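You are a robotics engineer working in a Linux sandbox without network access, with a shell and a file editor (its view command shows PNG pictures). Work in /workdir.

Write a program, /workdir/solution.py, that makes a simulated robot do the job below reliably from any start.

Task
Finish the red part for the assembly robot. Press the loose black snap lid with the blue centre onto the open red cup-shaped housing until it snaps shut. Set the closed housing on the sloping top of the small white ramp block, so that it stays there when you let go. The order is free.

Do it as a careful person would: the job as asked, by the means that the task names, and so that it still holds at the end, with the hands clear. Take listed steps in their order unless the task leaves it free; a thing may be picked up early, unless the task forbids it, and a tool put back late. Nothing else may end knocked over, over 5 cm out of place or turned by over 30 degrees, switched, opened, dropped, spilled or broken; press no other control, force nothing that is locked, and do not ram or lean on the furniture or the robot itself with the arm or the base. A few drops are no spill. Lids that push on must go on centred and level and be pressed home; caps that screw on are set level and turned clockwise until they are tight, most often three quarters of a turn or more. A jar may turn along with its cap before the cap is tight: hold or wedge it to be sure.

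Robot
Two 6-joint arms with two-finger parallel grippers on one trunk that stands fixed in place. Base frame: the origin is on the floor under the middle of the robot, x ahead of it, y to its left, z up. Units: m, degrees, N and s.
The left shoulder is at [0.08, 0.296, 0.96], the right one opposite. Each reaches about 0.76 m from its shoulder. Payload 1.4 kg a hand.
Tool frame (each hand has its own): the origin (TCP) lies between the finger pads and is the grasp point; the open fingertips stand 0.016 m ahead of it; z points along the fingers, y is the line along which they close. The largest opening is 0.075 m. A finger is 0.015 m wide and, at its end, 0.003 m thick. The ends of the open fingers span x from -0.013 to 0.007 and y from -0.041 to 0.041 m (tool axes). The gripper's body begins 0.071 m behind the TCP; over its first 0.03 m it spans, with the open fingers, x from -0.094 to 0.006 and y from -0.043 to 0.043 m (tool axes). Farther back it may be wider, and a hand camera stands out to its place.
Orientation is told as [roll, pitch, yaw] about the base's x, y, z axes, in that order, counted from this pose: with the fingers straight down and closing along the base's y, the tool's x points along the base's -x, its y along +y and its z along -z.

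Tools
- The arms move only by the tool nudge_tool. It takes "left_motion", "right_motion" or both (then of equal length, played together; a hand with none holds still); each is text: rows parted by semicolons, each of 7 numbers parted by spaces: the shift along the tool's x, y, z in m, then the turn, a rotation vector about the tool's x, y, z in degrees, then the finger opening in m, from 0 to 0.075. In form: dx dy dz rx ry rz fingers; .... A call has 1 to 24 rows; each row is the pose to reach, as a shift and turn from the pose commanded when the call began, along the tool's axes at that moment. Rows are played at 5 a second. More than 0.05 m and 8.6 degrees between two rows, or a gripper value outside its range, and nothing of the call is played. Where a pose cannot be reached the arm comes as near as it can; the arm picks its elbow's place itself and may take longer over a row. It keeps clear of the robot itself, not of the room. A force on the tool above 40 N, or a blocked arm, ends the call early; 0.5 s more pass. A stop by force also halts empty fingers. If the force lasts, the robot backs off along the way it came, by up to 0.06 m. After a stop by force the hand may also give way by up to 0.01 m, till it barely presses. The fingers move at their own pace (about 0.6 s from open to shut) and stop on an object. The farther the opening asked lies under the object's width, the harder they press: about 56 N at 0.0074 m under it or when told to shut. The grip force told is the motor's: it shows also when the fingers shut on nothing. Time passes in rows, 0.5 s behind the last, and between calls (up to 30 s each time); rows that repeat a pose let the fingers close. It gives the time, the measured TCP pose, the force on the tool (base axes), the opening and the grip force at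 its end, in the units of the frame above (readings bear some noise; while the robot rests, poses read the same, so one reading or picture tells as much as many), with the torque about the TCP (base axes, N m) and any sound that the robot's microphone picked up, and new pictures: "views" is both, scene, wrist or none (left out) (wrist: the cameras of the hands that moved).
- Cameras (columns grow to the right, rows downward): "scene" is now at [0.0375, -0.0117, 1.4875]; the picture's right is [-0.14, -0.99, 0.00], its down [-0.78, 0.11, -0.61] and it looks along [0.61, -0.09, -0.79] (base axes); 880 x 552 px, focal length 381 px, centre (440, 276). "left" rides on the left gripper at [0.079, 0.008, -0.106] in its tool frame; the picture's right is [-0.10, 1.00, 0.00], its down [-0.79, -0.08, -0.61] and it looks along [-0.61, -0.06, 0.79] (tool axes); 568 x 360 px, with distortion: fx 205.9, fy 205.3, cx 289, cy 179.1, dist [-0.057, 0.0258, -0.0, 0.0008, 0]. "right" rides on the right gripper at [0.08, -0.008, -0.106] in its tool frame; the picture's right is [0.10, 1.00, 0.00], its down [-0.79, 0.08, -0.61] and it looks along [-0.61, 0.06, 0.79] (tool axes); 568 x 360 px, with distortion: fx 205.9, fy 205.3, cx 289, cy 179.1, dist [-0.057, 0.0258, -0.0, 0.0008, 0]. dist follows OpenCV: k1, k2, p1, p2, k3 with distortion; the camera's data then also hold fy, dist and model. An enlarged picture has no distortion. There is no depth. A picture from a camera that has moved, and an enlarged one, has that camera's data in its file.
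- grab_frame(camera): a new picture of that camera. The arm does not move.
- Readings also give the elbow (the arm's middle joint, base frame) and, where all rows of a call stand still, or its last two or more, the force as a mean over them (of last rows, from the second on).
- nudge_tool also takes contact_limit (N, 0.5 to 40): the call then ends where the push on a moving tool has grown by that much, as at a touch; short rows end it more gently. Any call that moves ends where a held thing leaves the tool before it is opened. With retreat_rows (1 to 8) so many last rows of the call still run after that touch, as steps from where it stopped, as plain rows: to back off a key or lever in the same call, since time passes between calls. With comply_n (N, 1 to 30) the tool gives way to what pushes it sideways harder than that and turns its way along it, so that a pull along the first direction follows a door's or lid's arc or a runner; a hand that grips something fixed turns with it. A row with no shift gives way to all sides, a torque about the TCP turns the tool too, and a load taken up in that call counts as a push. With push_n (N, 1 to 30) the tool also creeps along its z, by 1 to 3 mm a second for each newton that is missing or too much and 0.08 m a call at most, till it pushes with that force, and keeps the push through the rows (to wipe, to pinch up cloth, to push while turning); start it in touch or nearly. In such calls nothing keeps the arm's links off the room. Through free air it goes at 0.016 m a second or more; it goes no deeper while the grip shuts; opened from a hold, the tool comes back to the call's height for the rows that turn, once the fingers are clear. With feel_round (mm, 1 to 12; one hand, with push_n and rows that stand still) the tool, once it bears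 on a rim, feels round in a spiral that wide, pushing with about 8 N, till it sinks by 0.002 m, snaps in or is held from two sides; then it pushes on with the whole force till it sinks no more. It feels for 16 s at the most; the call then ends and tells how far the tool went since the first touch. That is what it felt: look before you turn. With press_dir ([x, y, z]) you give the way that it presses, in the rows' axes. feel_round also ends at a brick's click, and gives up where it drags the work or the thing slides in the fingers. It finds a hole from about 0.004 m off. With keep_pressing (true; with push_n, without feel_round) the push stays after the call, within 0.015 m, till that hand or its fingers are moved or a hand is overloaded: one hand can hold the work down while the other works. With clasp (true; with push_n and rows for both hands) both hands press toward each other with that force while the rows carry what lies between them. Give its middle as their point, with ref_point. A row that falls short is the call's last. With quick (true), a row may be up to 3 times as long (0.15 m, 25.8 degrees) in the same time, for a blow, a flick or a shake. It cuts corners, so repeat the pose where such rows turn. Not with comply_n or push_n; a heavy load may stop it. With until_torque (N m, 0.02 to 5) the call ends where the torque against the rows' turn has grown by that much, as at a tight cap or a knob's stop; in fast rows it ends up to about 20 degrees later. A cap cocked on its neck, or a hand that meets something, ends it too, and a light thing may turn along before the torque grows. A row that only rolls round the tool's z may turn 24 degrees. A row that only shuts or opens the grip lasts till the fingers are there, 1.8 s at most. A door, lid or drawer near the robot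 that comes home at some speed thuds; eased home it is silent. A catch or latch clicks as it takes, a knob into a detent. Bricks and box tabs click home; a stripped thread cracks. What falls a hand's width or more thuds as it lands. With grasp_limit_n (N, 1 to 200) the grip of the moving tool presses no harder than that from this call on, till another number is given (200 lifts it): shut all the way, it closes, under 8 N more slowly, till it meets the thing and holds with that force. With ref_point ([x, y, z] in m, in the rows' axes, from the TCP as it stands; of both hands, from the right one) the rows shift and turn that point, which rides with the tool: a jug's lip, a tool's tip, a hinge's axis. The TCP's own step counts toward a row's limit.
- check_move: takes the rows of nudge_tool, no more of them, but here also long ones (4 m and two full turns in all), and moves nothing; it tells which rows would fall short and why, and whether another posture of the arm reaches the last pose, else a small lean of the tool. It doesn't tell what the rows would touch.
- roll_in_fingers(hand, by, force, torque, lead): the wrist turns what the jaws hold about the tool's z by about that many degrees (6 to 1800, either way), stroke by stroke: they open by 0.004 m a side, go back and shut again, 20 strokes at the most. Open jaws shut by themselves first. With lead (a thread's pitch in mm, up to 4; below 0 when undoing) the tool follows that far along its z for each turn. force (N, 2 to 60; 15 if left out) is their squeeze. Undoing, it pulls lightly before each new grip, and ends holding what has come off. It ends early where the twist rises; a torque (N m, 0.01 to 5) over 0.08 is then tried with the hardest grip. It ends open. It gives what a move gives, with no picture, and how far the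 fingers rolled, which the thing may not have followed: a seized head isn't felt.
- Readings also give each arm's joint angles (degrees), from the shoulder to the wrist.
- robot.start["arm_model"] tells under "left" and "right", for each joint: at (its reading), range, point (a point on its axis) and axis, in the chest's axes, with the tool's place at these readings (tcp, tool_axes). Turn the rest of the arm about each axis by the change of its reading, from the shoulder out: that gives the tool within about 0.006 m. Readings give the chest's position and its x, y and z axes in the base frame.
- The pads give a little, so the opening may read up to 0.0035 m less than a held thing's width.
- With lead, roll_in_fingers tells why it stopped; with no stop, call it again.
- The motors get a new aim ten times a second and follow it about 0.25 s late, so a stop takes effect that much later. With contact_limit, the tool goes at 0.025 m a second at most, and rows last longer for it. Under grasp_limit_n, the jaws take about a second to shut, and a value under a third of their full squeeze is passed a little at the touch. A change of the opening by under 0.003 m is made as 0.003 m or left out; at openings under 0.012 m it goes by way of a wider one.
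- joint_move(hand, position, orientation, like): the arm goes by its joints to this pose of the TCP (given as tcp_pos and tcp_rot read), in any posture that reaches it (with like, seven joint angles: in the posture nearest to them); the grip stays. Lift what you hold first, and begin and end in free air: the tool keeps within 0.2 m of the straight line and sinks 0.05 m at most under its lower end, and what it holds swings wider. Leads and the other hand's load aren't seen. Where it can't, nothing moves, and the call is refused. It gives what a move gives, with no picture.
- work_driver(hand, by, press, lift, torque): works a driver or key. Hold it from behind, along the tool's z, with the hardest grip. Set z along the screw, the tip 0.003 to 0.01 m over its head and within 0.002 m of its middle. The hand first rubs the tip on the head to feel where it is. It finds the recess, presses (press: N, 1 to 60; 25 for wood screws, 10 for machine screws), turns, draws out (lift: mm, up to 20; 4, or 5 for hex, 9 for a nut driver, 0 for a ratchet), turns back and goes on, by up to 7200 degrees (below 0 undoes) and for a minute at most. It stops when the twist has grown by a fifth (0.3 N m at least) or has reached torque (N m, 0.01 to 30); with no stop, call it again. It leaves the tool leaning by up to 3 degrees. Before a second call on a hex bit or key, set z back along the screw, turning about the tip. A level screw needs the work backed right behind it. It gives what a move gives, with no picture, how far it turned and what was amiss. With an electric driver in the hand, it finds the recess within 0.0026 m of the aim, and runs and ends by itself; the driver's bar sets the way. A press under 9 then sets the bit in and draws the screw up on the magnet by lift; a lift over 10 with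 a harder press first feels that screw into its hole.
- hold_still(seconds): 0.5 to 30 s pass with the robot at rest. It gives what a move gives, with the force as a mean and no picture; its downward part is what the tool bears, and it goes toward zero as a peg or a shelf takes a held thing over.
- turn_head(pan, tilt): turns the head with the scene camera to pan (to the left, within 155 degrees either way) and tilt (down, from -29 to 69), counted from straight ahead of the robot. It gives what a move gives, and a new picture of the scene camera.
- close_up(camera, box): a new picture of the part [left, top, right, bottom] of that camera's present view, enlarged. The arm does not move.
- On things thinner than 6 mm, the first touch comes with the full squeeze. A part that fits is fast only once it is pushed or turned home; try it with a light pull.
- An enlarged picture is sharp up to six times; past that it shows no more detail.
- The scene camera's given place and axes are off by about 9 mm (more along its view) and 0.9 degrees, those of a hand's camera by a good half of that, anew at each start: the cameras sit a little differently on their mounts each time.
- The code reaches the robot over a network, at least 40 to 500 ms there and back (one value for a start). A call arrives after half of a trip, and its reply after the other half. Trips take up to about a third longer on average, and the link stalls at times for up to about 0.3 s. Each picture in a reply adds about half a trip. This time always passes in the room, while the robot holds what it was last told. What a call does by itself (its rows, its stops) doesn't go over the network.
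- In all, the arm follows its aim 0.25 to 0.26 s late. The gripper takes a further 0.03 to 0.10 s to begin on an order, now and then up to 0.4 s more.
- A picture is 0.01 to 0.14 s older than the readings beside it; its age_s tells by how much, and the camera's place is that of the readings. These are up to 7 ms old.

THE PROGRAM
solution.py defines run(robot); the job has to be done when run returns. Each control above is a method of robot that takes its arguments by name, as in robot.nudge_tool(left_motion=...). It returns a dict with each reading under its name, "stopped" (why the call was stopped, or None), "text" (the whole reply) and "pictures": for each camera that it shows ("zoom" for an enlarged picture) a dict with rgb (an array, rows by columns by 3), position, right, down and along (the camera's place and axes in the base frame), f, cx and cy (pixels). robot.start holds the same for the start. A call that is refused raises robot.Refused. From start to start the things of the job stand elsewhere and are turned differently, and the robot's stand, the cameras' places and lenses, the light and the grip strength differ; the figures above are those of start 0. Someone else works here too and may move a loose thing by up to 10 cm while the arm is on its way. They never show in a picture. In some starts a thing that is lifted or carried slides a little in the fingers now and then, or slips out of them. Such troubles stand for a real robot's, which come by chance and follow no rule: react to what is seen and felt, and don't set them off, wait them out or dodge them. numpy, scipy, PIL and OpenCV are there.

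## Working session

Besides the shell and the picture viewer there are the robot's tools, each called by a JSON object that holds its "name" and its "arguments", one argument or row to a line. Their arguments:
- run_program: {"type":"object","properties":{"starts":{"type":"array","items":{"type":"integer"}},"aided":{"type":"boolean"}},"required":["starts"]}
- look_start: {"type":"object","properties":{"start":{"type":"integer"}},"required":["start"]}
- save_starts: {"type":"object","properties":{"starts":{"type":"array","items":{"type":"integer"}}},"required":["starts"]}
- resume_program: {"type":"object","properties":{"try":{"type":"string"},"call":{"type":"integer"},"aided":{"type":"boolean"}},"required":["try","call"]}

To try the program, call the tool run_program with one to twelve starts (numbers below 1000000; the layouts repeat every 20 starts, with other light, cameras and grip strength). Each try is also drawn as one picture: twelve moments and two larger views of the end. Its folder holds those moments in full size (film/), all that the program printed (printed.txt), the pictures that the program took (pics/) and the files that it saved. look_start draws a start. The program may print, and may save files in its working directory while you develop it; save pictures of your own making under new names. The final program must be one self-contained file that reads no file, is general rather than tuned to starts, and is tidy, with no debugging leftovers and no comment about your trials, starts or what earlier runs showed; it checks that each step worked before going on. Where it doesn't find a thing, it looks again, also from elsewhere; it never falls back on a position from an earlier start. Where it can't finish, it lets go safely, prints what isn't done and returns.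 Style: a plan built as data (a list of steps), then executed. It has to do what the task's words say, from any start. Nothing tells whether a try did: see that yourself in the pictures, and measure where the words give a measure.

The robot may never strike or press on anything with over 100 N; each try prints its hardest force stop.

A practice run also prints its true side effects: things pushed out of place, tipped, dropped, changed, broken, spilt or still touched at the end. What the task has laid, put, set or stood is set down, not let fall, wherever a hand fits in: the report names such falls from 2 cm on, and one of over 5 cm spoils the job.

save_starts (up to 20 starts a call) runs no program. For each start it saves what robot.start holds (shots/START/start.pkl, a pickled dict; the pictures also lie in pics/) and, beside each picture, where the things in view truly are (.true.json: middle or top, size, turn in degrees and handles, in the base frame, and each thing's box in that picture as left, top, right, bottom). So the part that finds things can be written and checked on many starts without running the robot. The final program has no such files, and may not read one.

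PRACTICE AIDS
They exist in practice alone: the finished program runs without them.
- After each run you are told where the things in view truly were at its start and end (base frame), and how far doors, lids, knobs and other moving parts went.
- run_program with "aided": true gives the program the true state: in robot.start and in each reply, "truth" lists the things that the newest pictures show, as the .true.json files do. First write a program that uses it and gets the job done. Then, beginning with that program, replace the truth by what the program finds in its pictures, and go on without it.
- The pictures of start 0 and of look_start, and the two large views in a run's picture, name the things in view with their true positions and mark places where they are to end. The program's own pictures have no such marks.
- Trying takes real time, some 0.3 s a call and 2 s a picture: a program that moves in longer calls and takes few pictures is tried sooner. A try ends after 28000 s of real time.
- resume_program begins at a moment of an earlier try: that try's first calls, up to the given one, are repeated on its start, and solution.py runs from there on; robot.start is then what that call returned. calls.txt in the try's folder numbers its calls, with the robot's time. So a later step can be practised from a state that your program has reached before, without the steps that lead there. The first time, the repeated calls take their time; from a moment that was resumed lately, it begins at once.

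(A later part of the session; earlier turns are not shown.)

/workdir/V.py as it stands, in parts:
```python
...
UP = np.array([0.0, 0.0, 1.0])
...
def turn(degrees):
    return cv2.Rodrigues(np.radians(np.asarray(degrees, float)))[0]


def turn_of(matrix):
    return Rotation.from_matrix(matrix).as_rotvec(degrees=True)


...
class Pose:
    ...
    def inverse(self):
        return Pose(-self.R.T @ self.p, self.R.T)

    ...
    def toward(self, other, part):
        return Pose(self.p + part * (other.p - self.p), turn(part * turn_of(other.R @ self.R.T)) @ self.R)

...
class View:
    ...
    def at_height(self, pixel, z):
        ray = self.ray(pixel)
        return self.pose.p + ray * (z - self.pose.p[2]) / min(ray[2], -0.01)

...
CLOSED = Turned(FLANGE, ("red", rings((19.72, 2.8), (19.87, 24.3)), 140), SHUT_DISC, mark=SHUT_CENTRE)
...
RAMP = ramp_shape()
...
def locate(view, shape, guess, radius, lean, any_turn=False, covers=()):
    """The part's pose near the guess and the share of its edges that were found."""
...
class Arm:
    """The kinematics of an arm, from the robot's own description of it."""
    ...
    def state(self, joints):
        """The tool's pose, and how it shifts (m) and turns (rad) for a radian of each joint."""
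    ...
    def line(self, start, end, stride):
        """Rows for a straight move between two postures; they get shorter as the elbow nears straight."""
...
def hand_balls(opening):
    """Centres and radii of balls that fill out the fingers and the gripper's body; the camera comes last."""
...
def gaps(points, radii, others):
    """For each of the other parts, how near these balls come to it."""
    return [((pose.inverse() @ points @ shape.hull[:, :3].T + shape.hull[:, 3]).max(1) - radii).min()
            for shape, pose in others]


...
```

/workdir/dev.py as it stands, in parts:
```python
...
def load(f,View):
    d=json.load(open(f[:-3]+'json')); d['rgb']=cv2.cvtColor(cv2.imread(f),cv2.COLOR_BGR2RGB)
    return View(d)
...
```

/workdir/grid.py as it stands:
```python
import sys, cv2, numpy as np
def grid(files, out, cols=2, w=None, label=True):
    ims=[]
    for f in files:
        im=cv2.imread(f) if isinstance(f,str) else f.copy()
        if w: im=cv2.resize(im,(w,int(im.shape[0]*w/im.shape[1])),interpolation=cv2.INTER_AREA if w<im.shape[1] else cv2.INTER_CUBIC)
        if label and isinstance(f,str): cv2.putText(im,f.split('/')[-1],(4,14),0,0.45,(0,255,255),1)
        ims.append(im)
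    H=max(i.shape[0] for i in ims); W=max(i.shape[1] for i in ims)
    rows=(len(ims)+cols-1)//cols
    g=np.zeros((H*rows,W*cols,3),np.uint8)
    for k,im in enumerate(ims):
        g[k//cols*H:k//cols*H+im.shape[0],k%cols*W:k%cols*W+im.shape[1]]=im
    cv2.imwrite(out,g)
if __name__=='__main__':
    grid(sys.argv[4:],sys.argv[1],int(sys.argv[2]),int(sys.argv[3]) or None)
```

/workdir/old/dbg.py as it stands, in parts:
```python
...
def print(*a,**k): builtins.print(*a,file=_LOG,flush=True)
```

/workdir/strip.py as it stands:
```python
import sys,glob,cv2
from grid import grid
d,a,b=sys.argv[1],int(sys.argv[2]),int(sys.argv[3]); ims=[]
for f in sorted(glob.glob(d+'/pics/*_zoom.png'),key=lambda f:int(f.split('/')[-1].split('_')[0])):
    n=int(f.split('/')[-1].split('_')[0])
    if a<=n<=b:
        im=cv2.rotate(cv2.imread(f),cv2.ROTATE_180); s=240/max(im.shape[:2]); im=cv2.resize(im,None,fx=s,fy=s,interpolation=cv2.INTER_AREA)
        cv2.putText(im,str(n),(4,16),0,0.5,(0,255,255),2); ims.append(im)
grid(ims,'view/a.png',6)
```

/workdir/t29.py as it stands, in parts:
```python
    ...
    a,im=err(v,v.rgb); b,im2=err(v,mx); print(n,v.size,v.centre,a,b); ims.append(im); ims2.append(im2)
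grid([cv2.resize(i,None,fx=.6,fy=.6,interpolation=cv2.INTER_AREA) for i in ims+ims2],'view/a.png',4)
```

```bash
cd /workdir; n=$(grep -n "STEP pick left closed" runs/049_start404/log.txt | head -1 | cut -d: -f1); m=$(grep -n "^TROUBLE" runs/049_start404/log.txt | head -1 | cut -d: -f1); grep -E "^(PLAN|REVIEW|ARRIVE)" runs/049_start404/log.txt; sed -n "$((n-8)),$((m+22))p" runs/049_start404/log.txt | grep -v "miss r" | cut -c1-175
```

```text
PLAN [('r', 'lid', 'housing'), ('l', 'closed housing', 'ramp')]
ARRIVE lid [ 6. -4. -4.]
ARRIVE housing [ 3. -0.  1.]
REVIEW [-9.  4.] [-9.  4.]
ARRIVE closed housing [ 9. -1. -3.]
PLAN [('l', 'closed housing', 'ramp')]
ARRIVE closed housing [14. -1. -5.]
ARRIVE ramp [-5. -6.  1.]
REVIEW [-8.  5.] [-10.   1.]
   r t125.1 at [ 242.9 -455.5 1037.7] q [-40.3  -2.4  92.9  82.5  90.3   0.5] lag [ 0.18  0.98 -0.66  0.09  0.11 -0.18] F [-4.3, 4.2, -5.1] w 0.075 0.0 
   r t126.0 at [ 253.  -461.4 1033.5] q [-39.8   0.1  91.5  81.7  90.1  -0.3] lag [-0.01  0.12 -0.44  0.15 -0.21 -0.08] F [-2.9, 1.4, -3.1] w 0.075 0.3 
   pic 39 ramp [0.4853 0.1421 0.9156] lean [-1.2  0.3] share 0.9
   pic 40 ramp [ 0.6637 -0.3828  0.9327] lean [-0.4  1.2] share 0.38
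   pic 41 closed housing [ 0.4717 -0.0046  0.9214] lean [-0.5 -0.1] share 0.97
REVIEW [-9.  4.] [-9.  4.]
STEP pick left closed housing ramp
   l t132.9 at [ 391.1  327.8 1034.5] q [-5.1 17.2 71.3 83.3 89.4  0.2] lag [ 0.23  0.01  0.24 -0.12  0.12 -0.1 ] F [-5.1, -0.5, -4.2] w 0.075 0.1 
   pic 42 tips [2.4 1.8 0.7] [ 0.4 -0.   0.2] share 0
   l t134.5 at [ 390.8  240.6 1034.4] q [10.2 19.2 68.7 84.9 90.  -0.4] lag [ 0.    0.49 -0.5  -0.14  0.2   0.09] F [-6.5, 1.0, -4.3] w 0.075 0.0 
   pic 43 tips [2.4 1.8 0.7] [ 0.4 -0.   0.2] share 0
   l t136.2 at [ 392.7  166.7 1041.3] q [21.8 19.  67.2 80.6 89.9  0.1] lag [ 0.3   0.2   0.31 -0.41  0.1   0.19] F [-1.5, -0.4, -1.5] w 0.075 0.0 
   pic 44 tips [2.4 1.8 0.6] [ 0.4 -0.   0.2] share 0
   l t138.7 at [ 466.    -2.3 1009.2] q [36.6 26.4 71.4 42.9 89.8  0.4] lag [ 0.08  0.51  0.28 -0.64  0.1  -0.3 ] F [4.1, -3.1, 2.9] w 0.075 0.0 
   pic 45 closed housing [ 0.4778 -0.0094  0.9168] lean [-2.   2.4] share 1.0
   pic 46 closed housing [ 0.4815 -0.0059  0.9175] lean [ 0. -0.] share 1.0
ARRIVE closed housing [ 9. -1. -3.]
   l t140.8 at [476.4  -4.4 976.5] q [35.1 28.4 75.8 36.5 87.1  1.1] lag [-0.31  0.84  0.39 -0.35 -0.4   0.25] F [-1.2, 0.7, 2.9] w 0.056 0.1 
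   pic 47 closed housing [ 0.4819 -0.0062  0.9174] lean [-0.1  0.2] share 1.0
   l t142.1 at [477.   -2.8 962.9] q [34.9 28.5 78.8 33.5 86.9  1. ] lag [-0.34  1.05 -0.22  0.18 -0.37  0.1 ] F [1.4, -1.7, 1.7] w 0.056 0.1 
   pic 48 closed housing [ 0.4821 -0.0064  0.9175] lean [ 0.1 -0.1] share 0.99
GRIPMISS [ 0.8 -0.5 -2.6]
   l t143.3 at [477.4  -3.3 959.8] q [34.9 28.9 78.8 33.4 86.9  1.1] lag [ 0.    1.01  0.   -0.57  0.   -0.1 ] F [-1.3, 1.0, 1.1] w 0.056 0.0 
   pic 49 closed housing [ 0.482  -0.0066  0.9173] lean [0.2 0. ] share 0.98
GRIPMISS [ 0.4 -0.3  0.4]
   l t145.1 at [478.   -4.2 960.3] q [35.  28.9 78.7 33.1 86.9  1. ] lag [-0.1   0.9   0.1  -0.27  0.    0.  ] F [-4.18, 2.87, 0.27] w 0.0382 53.8 
   pic 50 closed housing [ 0.4821 -0.0073  0.9176] lean [-0.1 -0.1] share 0.94
GRIP closed housing [ 0.2 -0.  26.9]
STEP set_on_ramp left closed housing ramp
AIM ramp lean 0.0
   l t146.8 at [478.6  -4.6 979.5] q [35.  28.9 74.4 37.5 86.9  1. ] lag [ 0.    0.   -0.57  0.46  0.    0.  ] F [-2.2, 2.0, -2.8] w 0.0382 54.0 
   pic 51 closed housing [ 0.4826 -0.0076  0.9368] lean [-0.1  0. ] share 0.91
   l t150.4 at [ 491.6  131.1 1011.9] q [22.3 35.9 50.  72.3 92.6  0.2] lag [-0.16  0.82 -0.62  0.44  0.6   0.07] F [-4.7, 2.5, -3.0] w 0.0382 54.2 
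   pic 52 closed housing [0.4856 0.1376 0.9698] lean [11.1 14.4] share 0.85
   pic 53 ramp [0.4908 0.1393 0.9166] lean [ 0.3 -0.2] share 0.08
TROUBLE the ramp is not where it was
   l t152.3 at [ 491.3  130.9 1012.9] q [22.3 36.  49.5 72.7 92.6  0.3] lag [ 0.  -0.1  0.5 -0.4  0.  -0.1] F [-4.0, 1.3, -2.1] w 0.0382 54.4 
AIM free spot lean 0.0
   l t154.8 at [ 492.1  130.9 1024.6] q [22.3 38.1 43.2 77.  92.6  0.2] lag [0.   0.36 0.08 0.11 0.   0.1 ] F [-5.9, 2.7, -3.2] w 0.0382 54.0 
   pic 54 closed housing [0.486  0.1374 0.9825] lean [11.2 14.4] share 0.86
   l t162.3 at [373.5 262.7 982.9] q [  4.8 -16.5 124.1  32.8  86.4   0.3] lag [ 0.3  -0.1   0.57 -0.77 -0.1  -0.1 ] F [3.0, -1.5, 1.7] w 0.0382 54.1 
   pic 55 closed housing [0.3788 0.262  0.9402] lean [-0.  -0.4] share 0.99
   l t163.6 at [373.6 262.4 977.2] q [  4.9 -15.4 124.2  32.8  86.4   0.4] lag [-0.1   0.28 -0.1   0.    0.   -0.1 ] F [-4.7, 1.0, -1.6] w 0.0382 53.9 
   l t164.7 at [373.4 262.9 971.3] q [  4.8 -14.4 124.2  33.   86.4   0.4] lag [ 0.1   0.38  0.   -0.2   0.    0.  ] F [-0.4, -0.7, 0.6] w 0.0382 54.3 
   l t165.8 at [373.4 262.6 965.6] q [  4.8 -13.2 124.2  33.   86.4   0.4] lag [0.   0.18 0.   0.   0.   0.  ] F [-0.7, -0.3, -1.1] w 0.0382 54.1 
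   l t166.8 at [373.5 262.8 959.9] q [  4.9 -12.1 124.2  33.   86.4   0.4] lag [-0.1   0.28  0.    0.    0.    0.  ] F [-3.4, -0.3, -0.4] w 0.0382 53.6 
   l t167.9 at [375.5 262.3 959.8] q [  4.9 -11.6 123.8  32.9  86.4   0.4] lag [0.   0.88 0.4  0.1  0.   0.  ] F [-1.3, 0.7, 2.2] w 0.0382 54.2 
   l t168.8 at [377.6 262.3 959.6] q [  4.9 -11.2 123.6  32.7  86.4   0.4] lag [0.   1.06 0.2  0.2  0.   0.  ] F [-3.3, -0.1, 0.9] w 0.0382 53.8 
   l t169.6 at [380.5 262.  959.3] q [  4.9 -10.9 123.5  32.1  86.4   0.4] lag [0.   1.33 0.1  0.6  0.   0.  ] F [-3.7, -1.0, 1.2] w 0.0382 53.8 
   pic 56 closed housing [0.3825 0.2616 0.9164] lean [0.4 3.7] share 0.97
   l t170.8 at [380.5 261.7 959.8] q [  5.  -10.9 123.5  32.   86.4   0.4] lag [-0.1  0.   0.   0.1  0.   0. ] F [0.3, -0.4, 0.2] w 0.0382 54.6 
   l t172.3 at [380.5 261.6 959.8] q [  5.  -10.9 123.5  32.   86.4   0.4] lag [-0.1  0.   0.   0.1  0.   0. ] F [0.2, 0.16, -0.11] w 0.0562 0.0 
   l t173.7 at [356.8 264.7 994.3] q [  4.8 -17.1 120.2  41.2  86.5   0.3] lag [-0.17 -0.57 -0.12  0.06 -0.1  -0.41] F [0.9, 0.0, -2.7] w 0.0562 0.0 
   pic 57 closed housing [0.385  0.2635 0.9153] lean [0.7 0.3] share 1.0
   l t175.0 at [ 357.8  263.9 1009. ] q [  4.9 -16.7 116.6  44.5  86.5   0.3] lag [-0.1   0.56 -0.88  0.87  0.    0.  ] F [-2.4, -0.4, -2.0] w 0.0562 0.0 
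```

```bash
cd /workdir && python3 - <<'E'
import cv2,glob
from grid import grid
d='runs/049_start404/'
ims=[]
for n in (39,51,52,53,54):
    im=cv2.imread(d+f'dbg_{n:03d}.jpg'); 
    if n>39: im=cv2.rotate(im,cv2.ROTATE_180)
    ims.append(cv2.resize(im,(480,int(480*im.shape[0]/im.shape[1])),interpolation=cv2.INTER_AREA))
sc=sorted(glob.glob(d+'pics/*_scene.png')); print(sc)
for f in sc[3:8]:
    im=cv2.imread(f)[150:420,230:660]; cv2.putText(im,f[-13:-10],(4,16),0,0.5,(0,255,255),2); ims.append(cv2.resize(im,(480,301)))
grid(ims[:9],'view/a.png',3)
E
grep -E "ramp \[" runs/049_start404/log.txt | cut -c1-100
```

```text
['runs/049_start404/pics/000_scene.png', 'runs/049_start404/pics/002_scene.png', 'runs/049_start404/pics/007_scene.png', 'runs/049_start404/pics/106_scene.png', 'runs/049_start404/pics/110_scene.png', 'runs/049_start404/pics/136_scene.png', 'runs/049_start404/pics/158_scene.png', 'runs/049_start404/pics/163_scene.png', 'runs/049_start404/pics/198_scene.png', 'runs/049_start404/pics/202_scene.png']
   pic 1 ramp [0.4854 0.1421 0.9155] lean [-1.1  0.3] share 0.89
   pic 2 ramp [ 0.6662 -0.3811  0.9347] lean [-1.6 -1. ] share 0.36
   pic 39 ramp [0.4853 0.1421 0.9156] lean [-1.2  0.3] share 0.9
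   pic 40 ramp [ 0.6637 -0.3828  0.9327] lean [-0.4  1.2] share 0.38
   pic 53 ramp [0.4908 0.1393 0.9166] lean [ 0.3 -0.2] share 0.08
   pic 58 ramp [0.4311 0.1098 0.9207] lean [-0.3  0.3] share 0.93
   pic 59 ramp [ 0.6458 -0.3708  0.9483] lean [-1.6  0.8] share 0.37
   pic 60 ramp [0.4588 0.1018 0.9152] lean [-1.4  0.4] share 0.15
   pic 69 ramp [0.4405 0.1061 0.9161] lean [ 2.  -0.3] share 0.81
   pic 70 ramp [0.4397 0.1031 0.9164] lean [0.1 0.3] share 0.77
ARRIVE ramp [-5. -6.  1.]
   pic 72 ramp [0.4401 0.1041 0.9158] lean [0.1 0.3] share 0.82
   pic 74 ramp [0.4404 0.104  0.9158] lean [-0.  0.] share 0.78
   pic 76 ramp [0.4402 0.1044 0.9153] lean [ 0.  -0.1] share 0.75
   pic 78 ramp [0.4402 0.1045 0.9161] lean [0.1 0.4] share 0.74
   pic 81 ramp [0.4423 0.109  0.9161] lean [ 1.9 -0.1] share 0.82
   pic 82 ramp [0.4319 0.1095 0.9208] lean [-0.5 -0.3] share 0.69
   pic 83 ramp [ 0.656  -0.3773  0.9398] lean [-1.4  1. ] share 0.36
```

View /workdir/view/a.png

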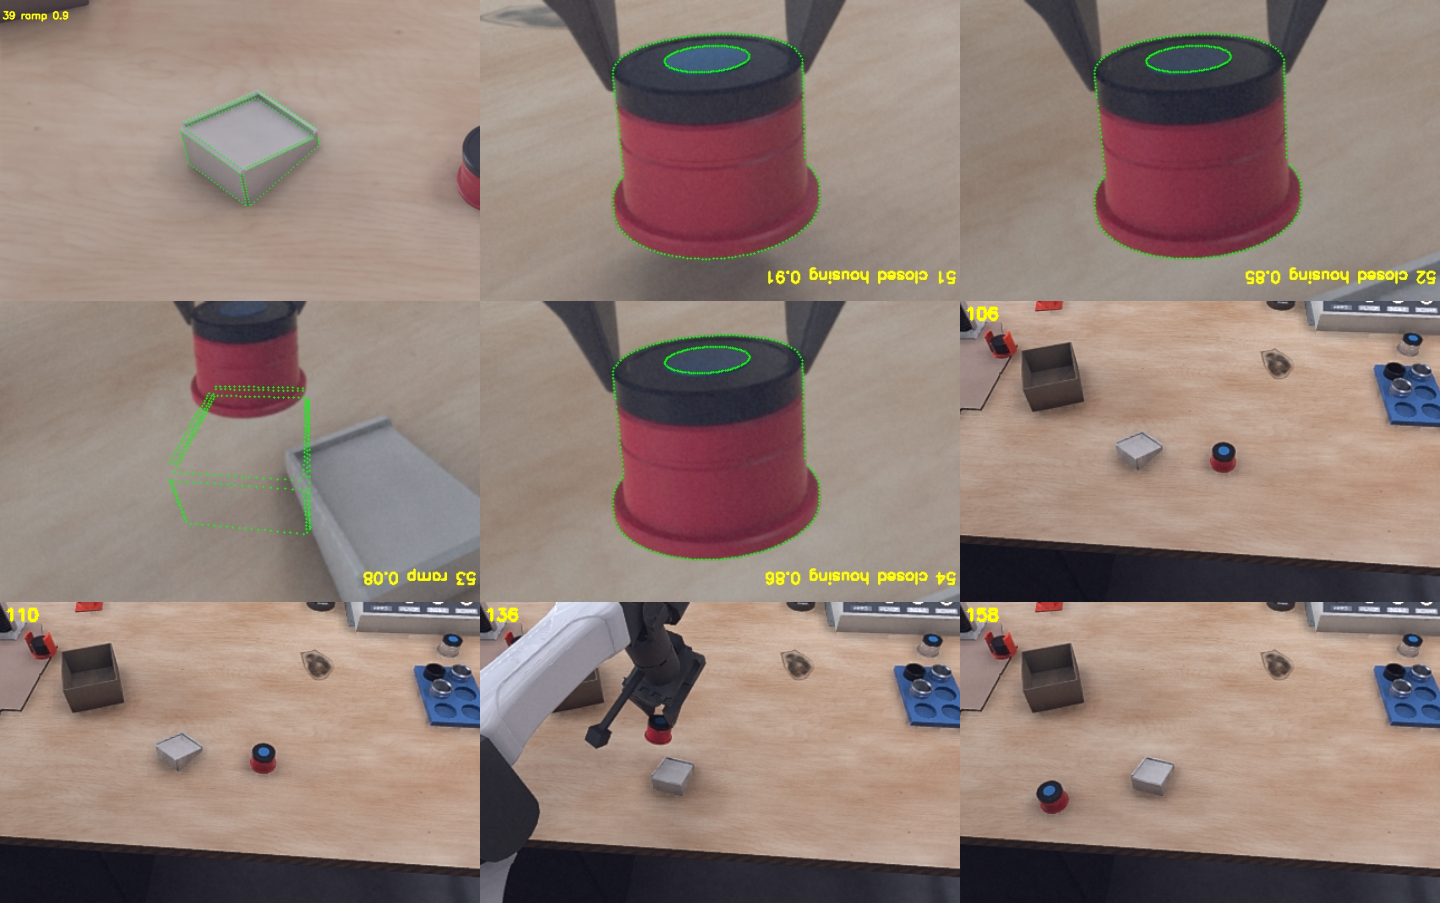

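```bash
cd /workdir && python3 strip.py runs/049_start404 111 137; ls runs/049_start404/film; sed -n '98,122p' runs/049_start404/calls.txt | tr '\n' ';'; cat runs/049_start404/printed.txt
```

```text
00_0s.png
01_13s.png
02_32s.png
03_61s.png
04_77s.png
05_93s.png
06_112s.png
07_131s.png
08_152s.png
09_182s.png
10_221s.png
11_226s.png
98 136.3 s close_up;99 138.7 s nudge_tool;100 138.9 s close_up;101 139.2 s close_up;102 140.8 s nudge_tool;103 140.9 s close_up;104 142.1 s nudge_tool;105 142.3 s close_up;106 143.3 s nudge_tool;107 143.4 s close_up;108 145.1 s nudge_tool;109 145.2 s close_up;110 146.8 s nudge_tool;111 146.9 s close_up;112 150.4 s nudge_tool;113 150.5 s close_up;114 150.8 s close_up;115 152.3 s nudge_tool;116 152.4 s grab_frame;117 154.8 s nudge_tool;118 155.0 s close_up;119 160.6 s nudge_tool;120 162.3 s nudge_tool;121 162.4 s close_up;122 163.6 s nudge_tool;A step failed: the ramp is not where it was.
Done: the lid is snapped shut and the closed housing stands on the ramp.
```

View /workdir/view/a.png

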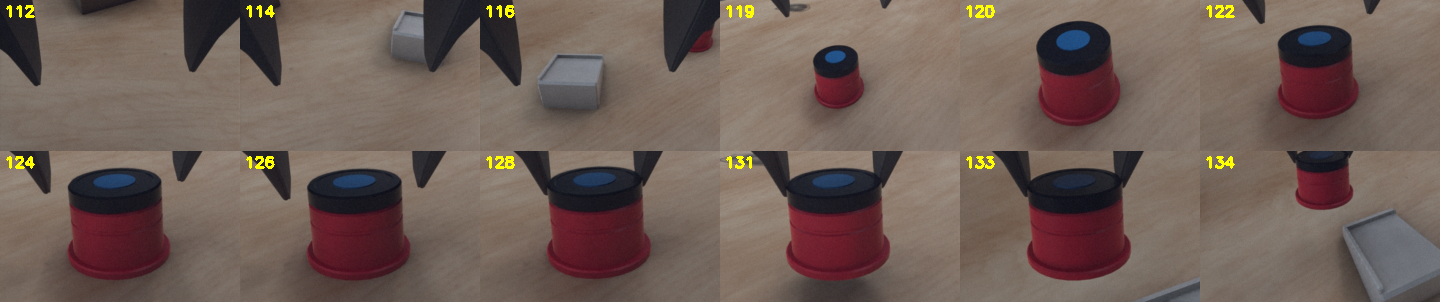

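```bash
cd /workdir && export OMP_NUM_THREADS=1 && python3 - <<'E'
from V import *
import dev
d='runs/049_start404/pics/'
for n,px in ((114,(568-400,357-80)),(116,(568-215,357-190)),(134,None)):
    v=dev.load(d+f'{n}_zoom.png',View)
    if px is None: g=Pose((0.44,0.105,0.92))
    else: g=Pose(v.at_height(px,0.94)-UP*0.02)
    p,s=locate(v,RAMP,g,0.03,6.0,any_turn=True)
    print(n,g.p,p.p,round(np.degrees(np.arctan2(p.R[1,0],p.R[0,0]))),round(s,2))
E
python3 - <<'E'
import cv2
from grid import grid
import os; os.chdir('/workdir')
ims=[cv2.imread(f'runs/049_start404/film/{n}.png') for n in ('07_131s','08_152s')]
print(ims[0].shape); grid([i[100:450,150:700] for i in ims],'view/a.png',2)
E
grep -l "ramp is not where" runs/0[2-4]*/printed.txt; grep -h -E "ARRIVE ramp" runs/0[2-4]*/log.txt | awk '{gsub(/[\[\]]/," "); if ($3*$3+$4*$4>400) print}' | head
```

```text
114 [0.4797 0.1663 0.92  ] [0.4875 0.1458 0.9189] -34 0.53
116 [0.4696 0.1561 0.92  ] [0.4876 0.146  0.9117] -31 0.7
134 [0.44  0.105 0.92 ] [0.44   0.1062 0.9151] -9 0.85
(400, 640, 3)
runs/020_start135/printed.txt
runs/028_start184/printed.txt
runs/035_start257/printed.txt
runs/037_start294/printed.txt
runs/037_start296/printed.txt
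runs/049_start404/printed.txt
ARRIVE ramp   36. -17.  35. 
ARRIVE ramp   15.  19. -12. 
```

```bash
cd /workdir && export OMP_NUM_THREADS=1 && python3 - <<'E'
from V import *
import pickle
np.set_printoptions(precision=1,suppress=True,linewidth=200)
start=pickle.load(open('shots/371/start.pkl','rb')); arm=Arm(start,'left')
Q=[[21.8,19,67.2,80.6,89.9,.1],[36.6,26.4,71.4,42.9,89.8,.4],[35.1,28.4,75.8,36.5,87.1,1.1],[35,28.9,78.7,33.1,86.9,1],[35,28.9,74.4,37.5,86.9,1],[22.3,35.9,50,72.3,92.6,.2]]
T=[arm.state(np.array(q,float))[0] for q in Q]
held=T[3].inverse()@Pose((0.4821,-0.0073,0.9176))
pts,rad=hand_balls(0.04)
for name,ramp in (('end',Pose((0.440,0.104,0.916),turn(UP*-11))),('start',Pose((0.4908,0.1393,0.9166),turn(UP*-36)))):
  print(name)
  for i in range(5):
    out=[]
    for f in np.linspace(0,1,9):
        t=T[i].toward(T[i+1],f); o=[(RAMP,ramp)]
        out.append((gaps(t@pts[:-2],rad[:-2],o)[0],gaps(t@pts[-2:],rad[-2:],o)[0],gaps((t@held)@CLOSED.cloud,0,o)[0] if i>=3 else 1))
    out=np.array(out)*1000; print(i,'hand',out[:,0].min().round(),'cam',out[:,1].min().round(),'load',out[:,2] if i==4 else '', 'cam at',(T[i+1]@pts[-1])*1000)
E
for r in 020_start135 028_start184 035_start257 037_start296; do echo $r; cat runs/$r/printed.txt | head -3; done; grep -h "^   l t1[45]" runs/049_start404/log.txt | sed -n 5,7p | cut -c1-200
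```

```text
end
0 hand 61.0 cam 82.0 load  cam at [ 351.3   82.3 1044.3]
1 hand 69.0 cam 50.0 load  cam at [ 362.3   81.4 1012.1]
2 hand 61.0 cam 37.0 load  cam at [364.   81.1 996. ]
3 hand 61.0 cam 37.0 load  cam at [ 364.2   81.  1015. ]
4 hand 51.0 cam 51.0 load [58.  41.2 28.1 22.1 23.8 26.7 29.9 33.2 36.4] cam at [ 373.1  173.4 1088.6]
start
0 hand 58.0 cam 121.0 load  cam at [ 351.3   82.3 1044.3]
1 hand 87.0 cam 95.0 load  cam at [ 362.3   81.4 1012.1]
2 hand 82.0 cam 85.0 load  cam at [364.   81.1 996. ]
3 hand 82.0 cam 85.0 load  cam at [ 364.2   81.  1015. ]
4 hand 50.0 cam 95.0 load [83.1 66.7 51.  37.7 27.9 22.7 23.4 24.4 25.1] cam at [ 373.1  173.4 1088.6]
020_start135
A step failed: the housing is not where it was.
A step failed: the ramp is not where it was.
Done: the lid is snapped shut and the closed housing stands on the ramp.
028_start184
A step failed: the ramp is not where it was.
Done: the lid is snapped shut and the closed housing stands on the ramp.
035_start257
A step failed: the ramp is not where it was.
A step failed: the closed housing does not stand flat on the ramp.
A step failed: the closed housing is not where it was.
037_start296
A step failed: the ramp is not where it was.
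Done: the lid is snapped shut and the closed housing stands on the ramp.
   l t146.8 at [478.6  -4.6 979.5] q [35.  28.9 74.4 37.5 86.9  1. ] lag [ 0.    0.   -0.57  0.46  0.    0.  ] F [-2.2, 2.0, -2.8] w 0.0382 54.0 
   l t150.4 at [ 491.6  131.1 1011.9] q [22.3 35.9 50.  72.3 92.6  0.2] lag [-0.16  0.82 -0.62  0.44  0.6   0.07] F [-4.7, 2.5, -3.0] w 0.0382 54.2 
   l t152.3 at [ 491.3  130.9 1012.9] q [22.3 36.  49.5 72.7 92.6  0.3] lag [ 0.  -0.1  0.5 -0.4  0.  -0.1] F [-4.0, 1.3, -2.1] w 0.0382 54.4 
```

```bash
cd /workdir && export OMP_NUM_THREADS=1 && python3 - <<'E'
from V import *
import pickle
start=pickle.load(open('shots/371/start.pkl','rb')); arm=Arm(start,'left')
A,B=np.array([35,28.9,74.4,37.5,86.9,1])+[0,0,-.57,.46,0,0],np.array([22.3,35.9,50,72.3,92.6,.2])+[-.16,.82,-.62,.44,.6,.07]
way=arm.line(A,B,0.02); print(len(way))
origin=Pose((0,0,0)); calls=[]
for i in range(0,len(way),2):
    rows=[origin.inverse()@s for s in way[i:i+2]]
    calls.append(";".join(" ".join(f"{v:.5f}" for v in (*r.p,*turn_of(r.R),0.0)) for r in rows)); origin=origin@rows[-1]
open('solution.py','w').write(f'''CALLS={calls!r}
def run(robot):
    for c in [None]+CALLS:
        r=robot.nudge_tool(left_motion=c or "0 0 0 0 0 0 0",views="both")
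        tr=r.get("truth"); items=tr if isinstance(tr,list) else [x for v in tr.values() for x in (v if isinstance(v,list) else [v])]
        print(r["t"],r["left_tcp_pos"],[str(x)[:130] for x in items if "ramp" in str(x)][:1])
''')
E
```

```text
13
```

{"name": "resume_program", "arguments": {
  "try": "049_start404",
  "call": 110,
  "aided": true
}}

```text
start 404: the program ran to its end; ended at 156 s after 8 calls; force stops 0; side effects: housing red/cap is still touched; picture: runs/050_start404/film.png
truly, at the start (base frame, m): flanged housing middle [0.476, -0.007, 0.932], turned -179.0 degrees; steep ramp block middle [0.489, 0.139, 0.938], turned -36.0 degrees; card box middle [0.645, 0.338, 0.95], turned 21.0 degrees; bench scale tare button middle [0.594, -0.624, 0.939], slid to -0.0 (shut 0.0, open 0.002); snap lid middle [0.5, -0.174, 0.925], turned 0.0 degrees
truly, at the end (base frame, m): flanged housing middle [0.484, 0.134, 0.985], turned -162.0 degrees; steep ramp block middle [0.438, 0.108, 0.938], turned -12.0 degrees; snap lid middle [0.487, 0.132, 0.998], turned 35.0 degrees; card box middle [0.645, 0.338, 0.95], turned 21.0 degrees; bench scale tare button middle [0.594, -0.624, 0.939], slid to -0.0 (shut 0.0, open 0.002); blue kit tray middle [0.665, -0.369, 0.926], turned 0.0 degrees; workpiece middle [0.745, 0.482, 0.944], turned 0.0 degrees; round holder middle [0.745, 0.482, 0.949], turned 4.0 degrees; workpiece middle [0.665, -0.344, 0.936], turned 120.0 degrees
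truly, parts that move: bench scale tare button slides from 0 (shut) to 2 (open) mm: -0 at the start, -0 to -0 on the way, -0 at the end; feed belt key slides from 0 (shut) to 3 (open) mm: -0 at the start, -0 to -0 on the way, -0 at the end; place key slides from 0 (shut) to 3 (open) mm: -0 at the start, -0 to -0 on the way, -0 at the end
147.6 [0.4786, -0.0044, 0.9794] ["{'name': 'steep ramp block', 'centre': [0.438, 0.108, 0.938], 'size': [0.062, 0.052, 0.036], 'yaw': -12.0, 'tilt': 0, 'foot_top_z'"]
149.1 [0.4827, 0.0312, 0.9921] ["{'name': 'steep ramp block', 'centre': [0.438, 0.108, 0.938], 'size': [0.062, 0.052, 0.036], 'yaw': -12.0, 'tilt': 0, 'foot_top_z'"]
150.3 [0.4839, 0.0641, 0.9976] ["{'name': 'steep ramp block', 'centre': [0.438, 0.108, 0.938], 'size': [0.062, 0.052, 0.036], 'yaw': -12.0, 'tilt': 0, 'foot_top_z'"]
151.5 [0.4858, 0.0861, 1.0034] ["{'name': 'steep ramp block', 'centre': [0.438, 0.108, 0.938], 'size': [0.062, 0.052, 0.036], 'yaw': -12.0, 'tilt': 0, 'foot_top_z'"]
152.7 [0.4881, 0.1046, 1.0051] ["{'name': 'steep ramp block', 'centre': [0.438, 0.108, 0.938], 'size': [0.062, 0.052, 0.036], 'yaw': -12.0, 'tilt': 0, 'foot_top_z'"]
154.0 [0.489, 0.1175, 1.0077] ["{'name': 'steep ramp block', 'centre': [0.438, 0.108, 0.938], 'size': [0.062, 0.052, 0.036], 'yaw': -12.0, 'tilt': 0, 'foot_top_z'"]
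155.2 [0.4902, 0.1273, 1.0111] ["{'name': 'steep ramp block', 'centre': [0.438, 0.108, 0.938], 'size': [0.062, 0.052, 0.036], 'yaw': -12.0, 'tilt': 0, 'foot_top_z'"]
156.2 [0.4912, 0.1323, 1.011] ["{'name': 'steep ramp block', 'centre': [0.438, 0.108, 0.938], 'size': [0.062, 0.052, 0.036], 'yaw': -12.0, 'tilt': 0, 'foot_top_z'"]
```

```bash
cd /workdir && printf 'def run(robot):\n    pass\n' > solution.py; sed -n '134,177p' runs/049_start404/calls.txt | awk '{printf "%s:%s%s ",$1,$2,substr($4,1,1)}'; echo; n=$(grep -n "STEP set_on_ramp" runs/049_start404/log.txt | tail -1 | cut -d: -f1); sed -n "$n,\$p" runs/049_start404/log.txt | grep -v "miss r\|   pic" | cut -c1-150
```

```text
134:175.0n 135:177.2n 136:178.4t 137:178.7c 138:179.7c 139:180.8c 140:181.9c 141:182.4g 142:185.6n 143:186.5n 144:186.6c 145:186.9c 146:188.4n 147:188.7c 148:190.1n 149:190.2c 150:191.8n 151:191.9c 152:193.9n 153:194.0c 154:198.4n 155:198.6c 156:198.9c 157:199.9c 158:202.8n 159:202.9c 160:204.7n 161:204.9c 162:207.2n 163:207.4c 164:209.4n 165:209.5c 166:211.3n 167:212.8n 168:214.3n 169:214.5c 170:214.8c 171:220.7n 172:221.6n 173:222.7t 174:223.0c 175:224.1c 176:225.2c 177:225.6g 
STEP set_on_ramp left closed housing ramp
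AIM ramp lean 0.0
   l t193.9 at [ 380.4  261.9 1001.1] q [  5.5 -11.3 114.2  42.   87.7   0.4] lag [ 0.   -0.4  -0.18 -0.26 -0.2   0.  ] F [3.8, 0.9, 0.6] w 0.0382 53.
   l t198.4 at [ 452.   106.1 1005.7] q [23.3 33.8 54.5 74.9 82.2  0.5] lag [ 0.19  0.14 -0.31  0.28 -0.55 -0.1 ] F [-9.9, 5.1, -5.5] w 0.0382 54.3 
ARRIVE ramp [-5. -6.  1.]
AIM ramp lean 0.0
   l t202.8 at [447.7  99.  997.1] q [24.8 39.2 47.2 81.1 83.3  0.5] lag [ 0.3   0.85 -0.93  0.76  0.43  0.  ] F [-5.2, 4.0, -3.2] w 0.0382 53.8 
SIGHT ramp rtz [ 0.81 -0.8  17.18] ang 0.6 tip in part [ 0.1 -0.  26.3] g 36.0 skew [ 0.1 -2.7  1.1]
AIM ramp lean 0.0
   l t204.7 at [446.7  99.5 989.3] q [25.  38.5 50.2 79.1 83.8  0.2] lag [ 0.15 -0.48 -0.14  0.03  0.28 -0.22] F [6.1, -2.0, 1.4] w 0.0382 53.9 
SIGHT ramp rtz [-0.65 -0.3   9.55] ang 0.4 tip in part [ 0.3 -0.  26.2] g 36.2 skew [ 0.1 -2.7  1.1]
   l t207.2 at [447.1 100.  982.2] q [25.  39.5 50.1 79.3 84.   0.1] lag [ 0.    0.49  0.1  -0.2  -0.2   0.1 ] F [-3.5, 1.9, -1.6] w 0.0382 53.8 
SIGHT ramp rtz [-0.68  0.19  3.1 ] ang 1.1 tip in part [ 0.2 -0.  26.2] g 36.0 skew [ 0.1 -2.6  1.1]
   l t209.4 at [449.4  99.1 980.9] q [25.  39.5 50.4 78.6 84.   0.1] lag [ 0.    1.09 -0.3   0.7   0.    0.  ] F [4.9, -1.8, 3.9] w 0.0382 53.5 
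SIGHT ramp rtz [1.79 0.33 0.93] ang 0.7 tip in part [ 0.2 -0.1 26.2] g 36.1 skew [ 0.1 -3.   1.1]
   l t211.3 at [449.6  99.2 981.1] q [25.  39.5 50.3 78.6 84.   0.1] lag [0.  0.  0.1 0.  0.  0. ] F [2.2, -1.8, 0.9] w 0.0382 53.8 
   l t212.8 at [449.6  99.1 981. ] q [25.  39.5 50.3 78.5 84.   0.1] lag [0.  0.  0.1 0.1 0.  0. ] F [2.06, -0.43, 0.89] w 0.075 0.0 
   l t214.3 at [ 439.2  107.9 1020.2] q [24.5 33.4 51.3 80.  83.8 -0.5] lag [-0.28 -0.59  0.36  0.04 -0.31 -0.31] F [9.3, -5.2, 3.9] w 0.075 0.1 
FLAT [-0.4 -1.8  0.4] 1.7 1.1 0.82
ONRAMP [0.4 2.5 0.7]
STEP review left closed housing ramp
   l t220.7 at [ 245.8  455.2 1038. ] q [-41.4  -2.   92.5  82.4  88.1   1.5] lag [-0.14  0.56 -0.35  0.28  0.48 -0.13] F [-2.0, -2.4, -4.1] w 0.075 0
   l t221.6 at [ 253.3  462.3 1034.1] q [-41.3   0.4  91.1  81.9  88.4   0.9] lag [ 0.19 -0.2   0.03 -0.17  0.28 -0.2 ] F [-1.8, -1.2, -1.5] w 0.075 0
REVIEW [-8.  5.] [-10.   1.]
```

{"name": "resume_program", "arguments": {
  "try": "049_start404",
  "call": 172
}}

```text
start 404: the program ran to its end; ended at 222 s after 0 calls; force stops 0; side effects: ramp steep was pushed out of place; picture: runs/051_start404/film.png
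truly, at the start (base frame, m): flanged housing middle [0.476, -0.007, 0.932], turned -179.0 degrees; steep ramp block middle [0.489, 0.139, 0.938], turned -36.0 degrees; card box middle [0.645, 0.338, 0.95], turned 21.0 degrees; bench scale tare button middle [0.594, -0.624, 0.939], slid to -0.0 (shut 0.0, open 0.002); snap lid middle [0.5, -0.174, 0.925], turned 0.0 degrees
truly, at the end (base frame, m): flanged housing middle [0.446, 0.1, 0.951], turned -174.0 degrees; steep ramp block middle [0.438, 0.108, 0.938], turned -12.0 degrees; bench scale tare button middle [0.594, -0.624, 0.939], slid to -0.0 (shut 0.0, open 0.002); snap lid middle [0.452, 0.098, 0.964], turned 25.0 degrees; card box middle [0.645, 0.338, 0.95], turned 21.0 degrees; workpiece middle [0.499, 0.81, 0.933], turned 50.0 degrees; blue kit tray middle [0.665, -0.369, 0.926], turned 0.0 degrees; workpiece middle [0.665, -0.344, 0.936], turned 120.0 degrees; fixture board middle [0.669, 0.574, 0.923], turned 0.0 degrees
truly, parts that move: bench scale tare button slides from 0 (shut) to 2 (open) mm: -0 at the start, -0 to -0 on the way, -0 at the end
```

{"name": "resume_program", "arguments": {
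  "try": "049_start404",
  "call": 160
}}

```text
start 404: the program ran to its end; ended at 205 s after 0 calls; force stops 0; side effects: housing red/cap is still touched; picture: runs/052_start404/film.png
truly, at the start (base frame, m): flanged housing middle [0.476, -0.007, 0.932], turned -179.0 degrees; steep ramp block middle [0.489, 0.139, 0.938], turned -36.0 degrees; card box middle [0.645, 0.338, 0.95], turned 21.0 degrees; bench scale tare button middle [0.594, -0.624, 0.939], slid to -0.0 (shut 0.0, open 0.002); snap lid middle [0.5, -0.174, 0.925], turned 0.0 degrees
truly, at the end (base frame, m): flanged housing middle [0.437, 0.102, 0.963], turned -168.0 degrees; steep ramp block middle [0.438, 0.108, 0.938], turned -12.0 degrees; snap lid middle [0.442, 0.1, 0.976], turned 30.0 degrees; card box middle [0.645, 0.338, 0.95], turned 21.0 degrees; bench scale tare button middle [0.594, -0.624, 0.939], slid to -0.0 (shut 0.0, open 0.002); blue kit tray middle [0.665, -0.369, 0.926], turned 0.0 degrees; workpiece middle [0.665, -0.344, 0.936], turned 120.0 degrees
truly, parts that move: bench scale tare button slides from 0 (shut) to 2 (open) mm: -0 at the start, -0 to -0 on the way, -0 at the end
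```

{"name": "resume_program", "arguments": {
  "try": "049_start404",
  "call": 166
}}

```text
start 404: the program ran to its end; ended at 211 s after 0 calls; force stops 0; side effects: housing red/cap is still touched; picture: runs/053_start404/film.png
truly, at the start (base frame, m): flanged housing middle [0.476, -0.007, 0.932], turned -179.0 degrees; steep ramp block middle [0.489, 0.139, 0.938], turned -36.0 degrees; card box middle [0.645, 0.338, 0.95], turned 21.0 degrees; bench scale tare button middle [0.594, -0.624, 0.939], slid to -0.0 (shut 0.0, open 0.002); snap lid middle [0.5, -0.174, 0.925], turned 0.0 degrees
truly, at the end (base frame, m): flanged housing middle [0.439, 0.102, 0.955], turned -168.0 degrees; steep ramp block middle [0.438, 0.108, 0.938], turned -12.0 degrees; snap lid middle [0.445, 0.1, 0.968], turned 30.0 degrees; card box middle [0.645, 0.338, 0.95], turned 21.0 degrees; bench scale tare button middle [0.594, -0.624, 0.939], slid to -0.0 (shut 0.0, open 0.002); blue kit tray middle [0.665, -0.369, 0.926], turned 0.0 degrees; workpiece middle [0.665, -0.344, 0.936], turned 120.0 degrees
truly, parts that move: bench scale tare button slides from 0 (shut) to 2 (open) mm: -0 at the start, -0 to -0 on the way, -0 at the end
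```

{"name": "resume_program", "arguments": {
  "try": "049_start404",
  "call": 167
}}

```text
start 404: the program ran to its end; ended at 213 s after 0 calls; force stops 0; side effects: ramp steep was pushed out of place; picture: runs/054_start404/film.png
truly, at the start (base frame, m): flanged housing middle [0.476, -0.007, 0.932], turned -179.0 degrees; steep ramp block middle [0.489, 0.139, 0.938], turned -36.0 degrees; card box middle [0.645, 0.338, 0.95], turned 21.0 degrees; bench scale tare button middle [0.594, -0.624, 0.939], slid to -0.0 (shut 0.0, open 0.002); snap lid middle [0.5, -0.174, 0.925], turned 0.0 degrees
truly, at the end (base frame, m): flanged housing middle [0.446, 0.1, 0.951], turned -174.0 degrees; steep ramp block middle [0.438, 0.108, 0.938], turned -12.0 degrees; snap lid middle [0.452, 0.098, 0.964], turned 25.0 degrees; card box middle [0.645, 0.338, 0.95], turned 21.0 degrees; bench scale tare button middle [0.594, -0.624, 0.939], slid to -0.0 (shut 0.0, open 0.002); blue kit tray middle [0.665, -0.369, 0.926], turned 0.0 degrees; workpiece middle [0.665, -0.344, 0.936], turned 120.0 degrees
truly, parts that move: bench scale tare button slides from 0 (shut) to 2 (open) mm: -0 at the start, -0 to -0 on the way, -0 at the end
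```

{"name": "resume_program", "arguments": {
  "try": "049_start404",
  "call": 170
}}

```text
start 404: the program ran to its end; ended at 215 s after 0 calls; force stops 0; side effects: ramp steep was pushed out of place; picture: runs/055_start404/film.png
truly, at the start (base frame, m): flanged housing middle [0.476, -0.007, 0.932], turned -179.0 degrees; steep ramp block middle [0.489, 0.139, 0.938], turned -36.0 degrees; card box middle [0.645, 0.338, 0.95], turned 21.0 degrees; bench scale tare button middle [0.594, -0.624, 0.939], slid to -0.0 (shut 0.0, open 0.002); snap lid middle [0.5, -0.174, 0.925], turned 0.0 degrees
truly, at the end (base frame, m): flanged housing middle [0.446, 0.1, 0.951], turned -174.0 degrees; steep ramp block middle [0.438, 0.108, 0.938], turned -12.0 degrees; snap lid middle [0.452, 0.098, 0.964], turned 25.0 degrees; card box middle [0.645, 0.338, 0.95], turned 21.0 degrees; bench scale tare button middle [0.594, -0.624, 0.939], slid to -0.0 (shut 0.0, open 0.002); blue kit tray middle [0.665, -0.369, 0.926], turned 0.0 degrees; workpiece middle [0.665, -0.344, 0.936], turned 120.0 degrees
truly, parts that move: bench scale tare button slides from 0 (shut) to 2 (open) mm: -0 at the start, -0 to -0 on the way, -0 at the end
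```

{"name": "resume_program", "arguments": {
  "try": "049_start404",
  "call": 99
}}

```text
start 404: the program ran to its end; ended at 139 s after 0 calls; force stops 0; side effects: none; picture: runs/056_start404/film.png
truly, at the start (base frame, m): flanged housing middle [0.476, -0.007, 0.932], turned -179.0 degrees; steep ramp block middle [0.489, 0.139, 0.938], turned -36.0 degrees; card box middle [0.645, 0.338, 0.95], turned 21.0 degrees; bench scale tare button middle [0.594, -0.624, 0.939], slid to -0.0 (shut 0.0, open 0.002); snap lid middle [0.5, -0.174, 0.925], turned 0.0 degrees
truly, at the end (base frame, m): flanged housing middle [0.477, -0.007, 0.932], turned -178.0 degrees; steep ramp block middle [0.438, 0.108, 0.938], turned -12.0 degrees; snap lid middle [0.477, -0.007, 0.947], turned 20.0 degrees; bench scale tare button middle [0.594, -0.624, 0.939], slid to -0.0 (shut 0.0, open 0.002); card box middle [0.645, 0.338, 0.95], turned 21.0 degrees; workpiece middle [0.665, -0.344, 0.936], turned 120.0 degrees; blue kit tray middle [0.665, -0.369, 0.926], turned 0.0 degrees; workpiece middle [0.715, -0.344, 0.936], turned -160.0 degrees
truly, parts that move: bench scale tare button slides from 0 (shut) to 2 (open) mm: -0 at the start, -0 to -0 on the way, -0 at the end; feed belt key slides from 0 (shut) to 3 (open) mm: -0 at the start, -0 to -0 on the way, -0 at the end; place key slides from 0 (shut) to 3 (open) mm: -0 at the start, -0 to -0 on the way, -0 at the end
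```

{"name": "resume_program", "arguments": {
  "try": "049_start404",
  "call": 106
}}

```text
start 404: the program ran to its end; ended at 143 s after 0 calls; force stops 0; side effects: none; picture: runs/057_start404/film.png
truly, at the start (base frame, m): flanged housing middle [0.476, -0.007, 0.932], turned -179.0 degrees; steep ramp block middle [0.489, 0.139, 0.938], turned -36.0 degrees; card box middle [0.645, 0.338, 0.95], turned 21.0 degrees; bench scale tare button middle [0.594, -0.624, 0.939], slid to -0.0 (shut 0.0, open 0.002); snap lid middle [0.5, -0.174, 0.925], turned 0.0 degrees
truly, at the end (base frame, m): flanged housing middle [0.477, -0.007, 0.932], turned -178.0 degrees; steep ramp block middle [0.438, 0.108, 0.938], turned -12.0 degrees; snap lid middle [0.477, -0.007, 0.947], turned 20.0 degrees; card box middle [0.645, 0.338, 0.95], turned 21.0 degrees; workpiece middle [0.665, -0.344, 0.936], turned 120.0 degrees; bench scale tare button middle [0.594, -0.624, 0.939], slid to -0.0 (shut 0.0, open 0.002); blue kit tray middle [0.665, -0.369, 0.926], turned 0.0 degrees; workpiece middle [0.715, -0.344, 0.936], turned -160.0 degrees
truly, parts that move: bench scale tare button slides from 0 (shut) to 2 (open) mm: -0 at the start, -0 to -0 on the way, -0 at the end
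```

```bash
cd /workdir; for r in 047_start381 048_start388 049_start410; do echo $r; grep -E "^SIGHT ramp" runs/$r/log.txt | tail -2 | cut -c1-60; n=$(grep -n "^SIGHT ramp" runs/$r/log.txt | tail -1 | cut -d: -f1); sed -n "$((n+1)),$((n+2))p" runs/$r/log.txt | cut -c1-60; tail -14 runs/$r/calls.txt | awk '{printf "%s:%s%s ",$1,$2,substr($4,1,1)}'; echo; done
```

```text
047_start381
SIGHT ramp rtz [ 0.21 -0.23  3.11] ang 1.1 tip in part [-1.1
SIGHT ramp rtz [-0.22 -0.33 -0.47] ang 1.7 tip in part [-1.1
   l t127.6 at [393.3 199.5 987.3] q [ 26.5  -7.7 117.5  31.
   l t129.1 at [393.3 199.3 987.3] q [ 26.5  -7.7 117.5  31.
133:127.6n 134:129.1n 135:130.5n 136:130.7c 137:131.0c 138:134.1n 139:135.2t 140:135.5c 141:136.5c 142:138.9t 143:140.7t 144:142.2t 145:142.5c 146:142.8g 
048_start388
SIGHT ramp rtz [-0.88 -0.41  3.8 ] ang 0.9 tip in part [-0.8
SIGHT ramp rtz [-0.94 -0.57  2.19] ang 1.2 tip in part [-0.8
   r t209.8 at [485.5 -26.9 993.5] q [28.7 41.1 47.6 64.5 78
   r t211.2 at [486.2 -27.  993.5] q [28.6 41.1 47.6 64.4 78
150:208.3c 151:209.8n 152:211.2n 153:215.5n 154:215.6c 155:215.8c 156:221.8n 157:227.1n 158:228.5n 159:229.6t 160:229.7c 161:230.6c 162:231.6c 163:231.7g 
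049_start410
SIGHT ramp rtz [0.21 0.73 5.28] ang 0.5 tip in part [ 2.  -1
SIGHT ramp rtz [0.41 0.44 0.61] ang 0.7 tip in part [ 2.1 -1
   l t260.1 at [590.1  78.6 996.1] q [ 30.9  39.   62.1  31.
   l t261.9 at [590.5  77.4 996.7] q [ 31.   39.   62.1  31.
169:258.1n 170:258.3c 171:260.1n 172:261.9n 173:263.5n 174:263.8c 175:264.3c 176:269.3n 177:270.3n 178:271.6t 179:272.1c 180:273.3c 181:274.6c 182:275.1g 
```

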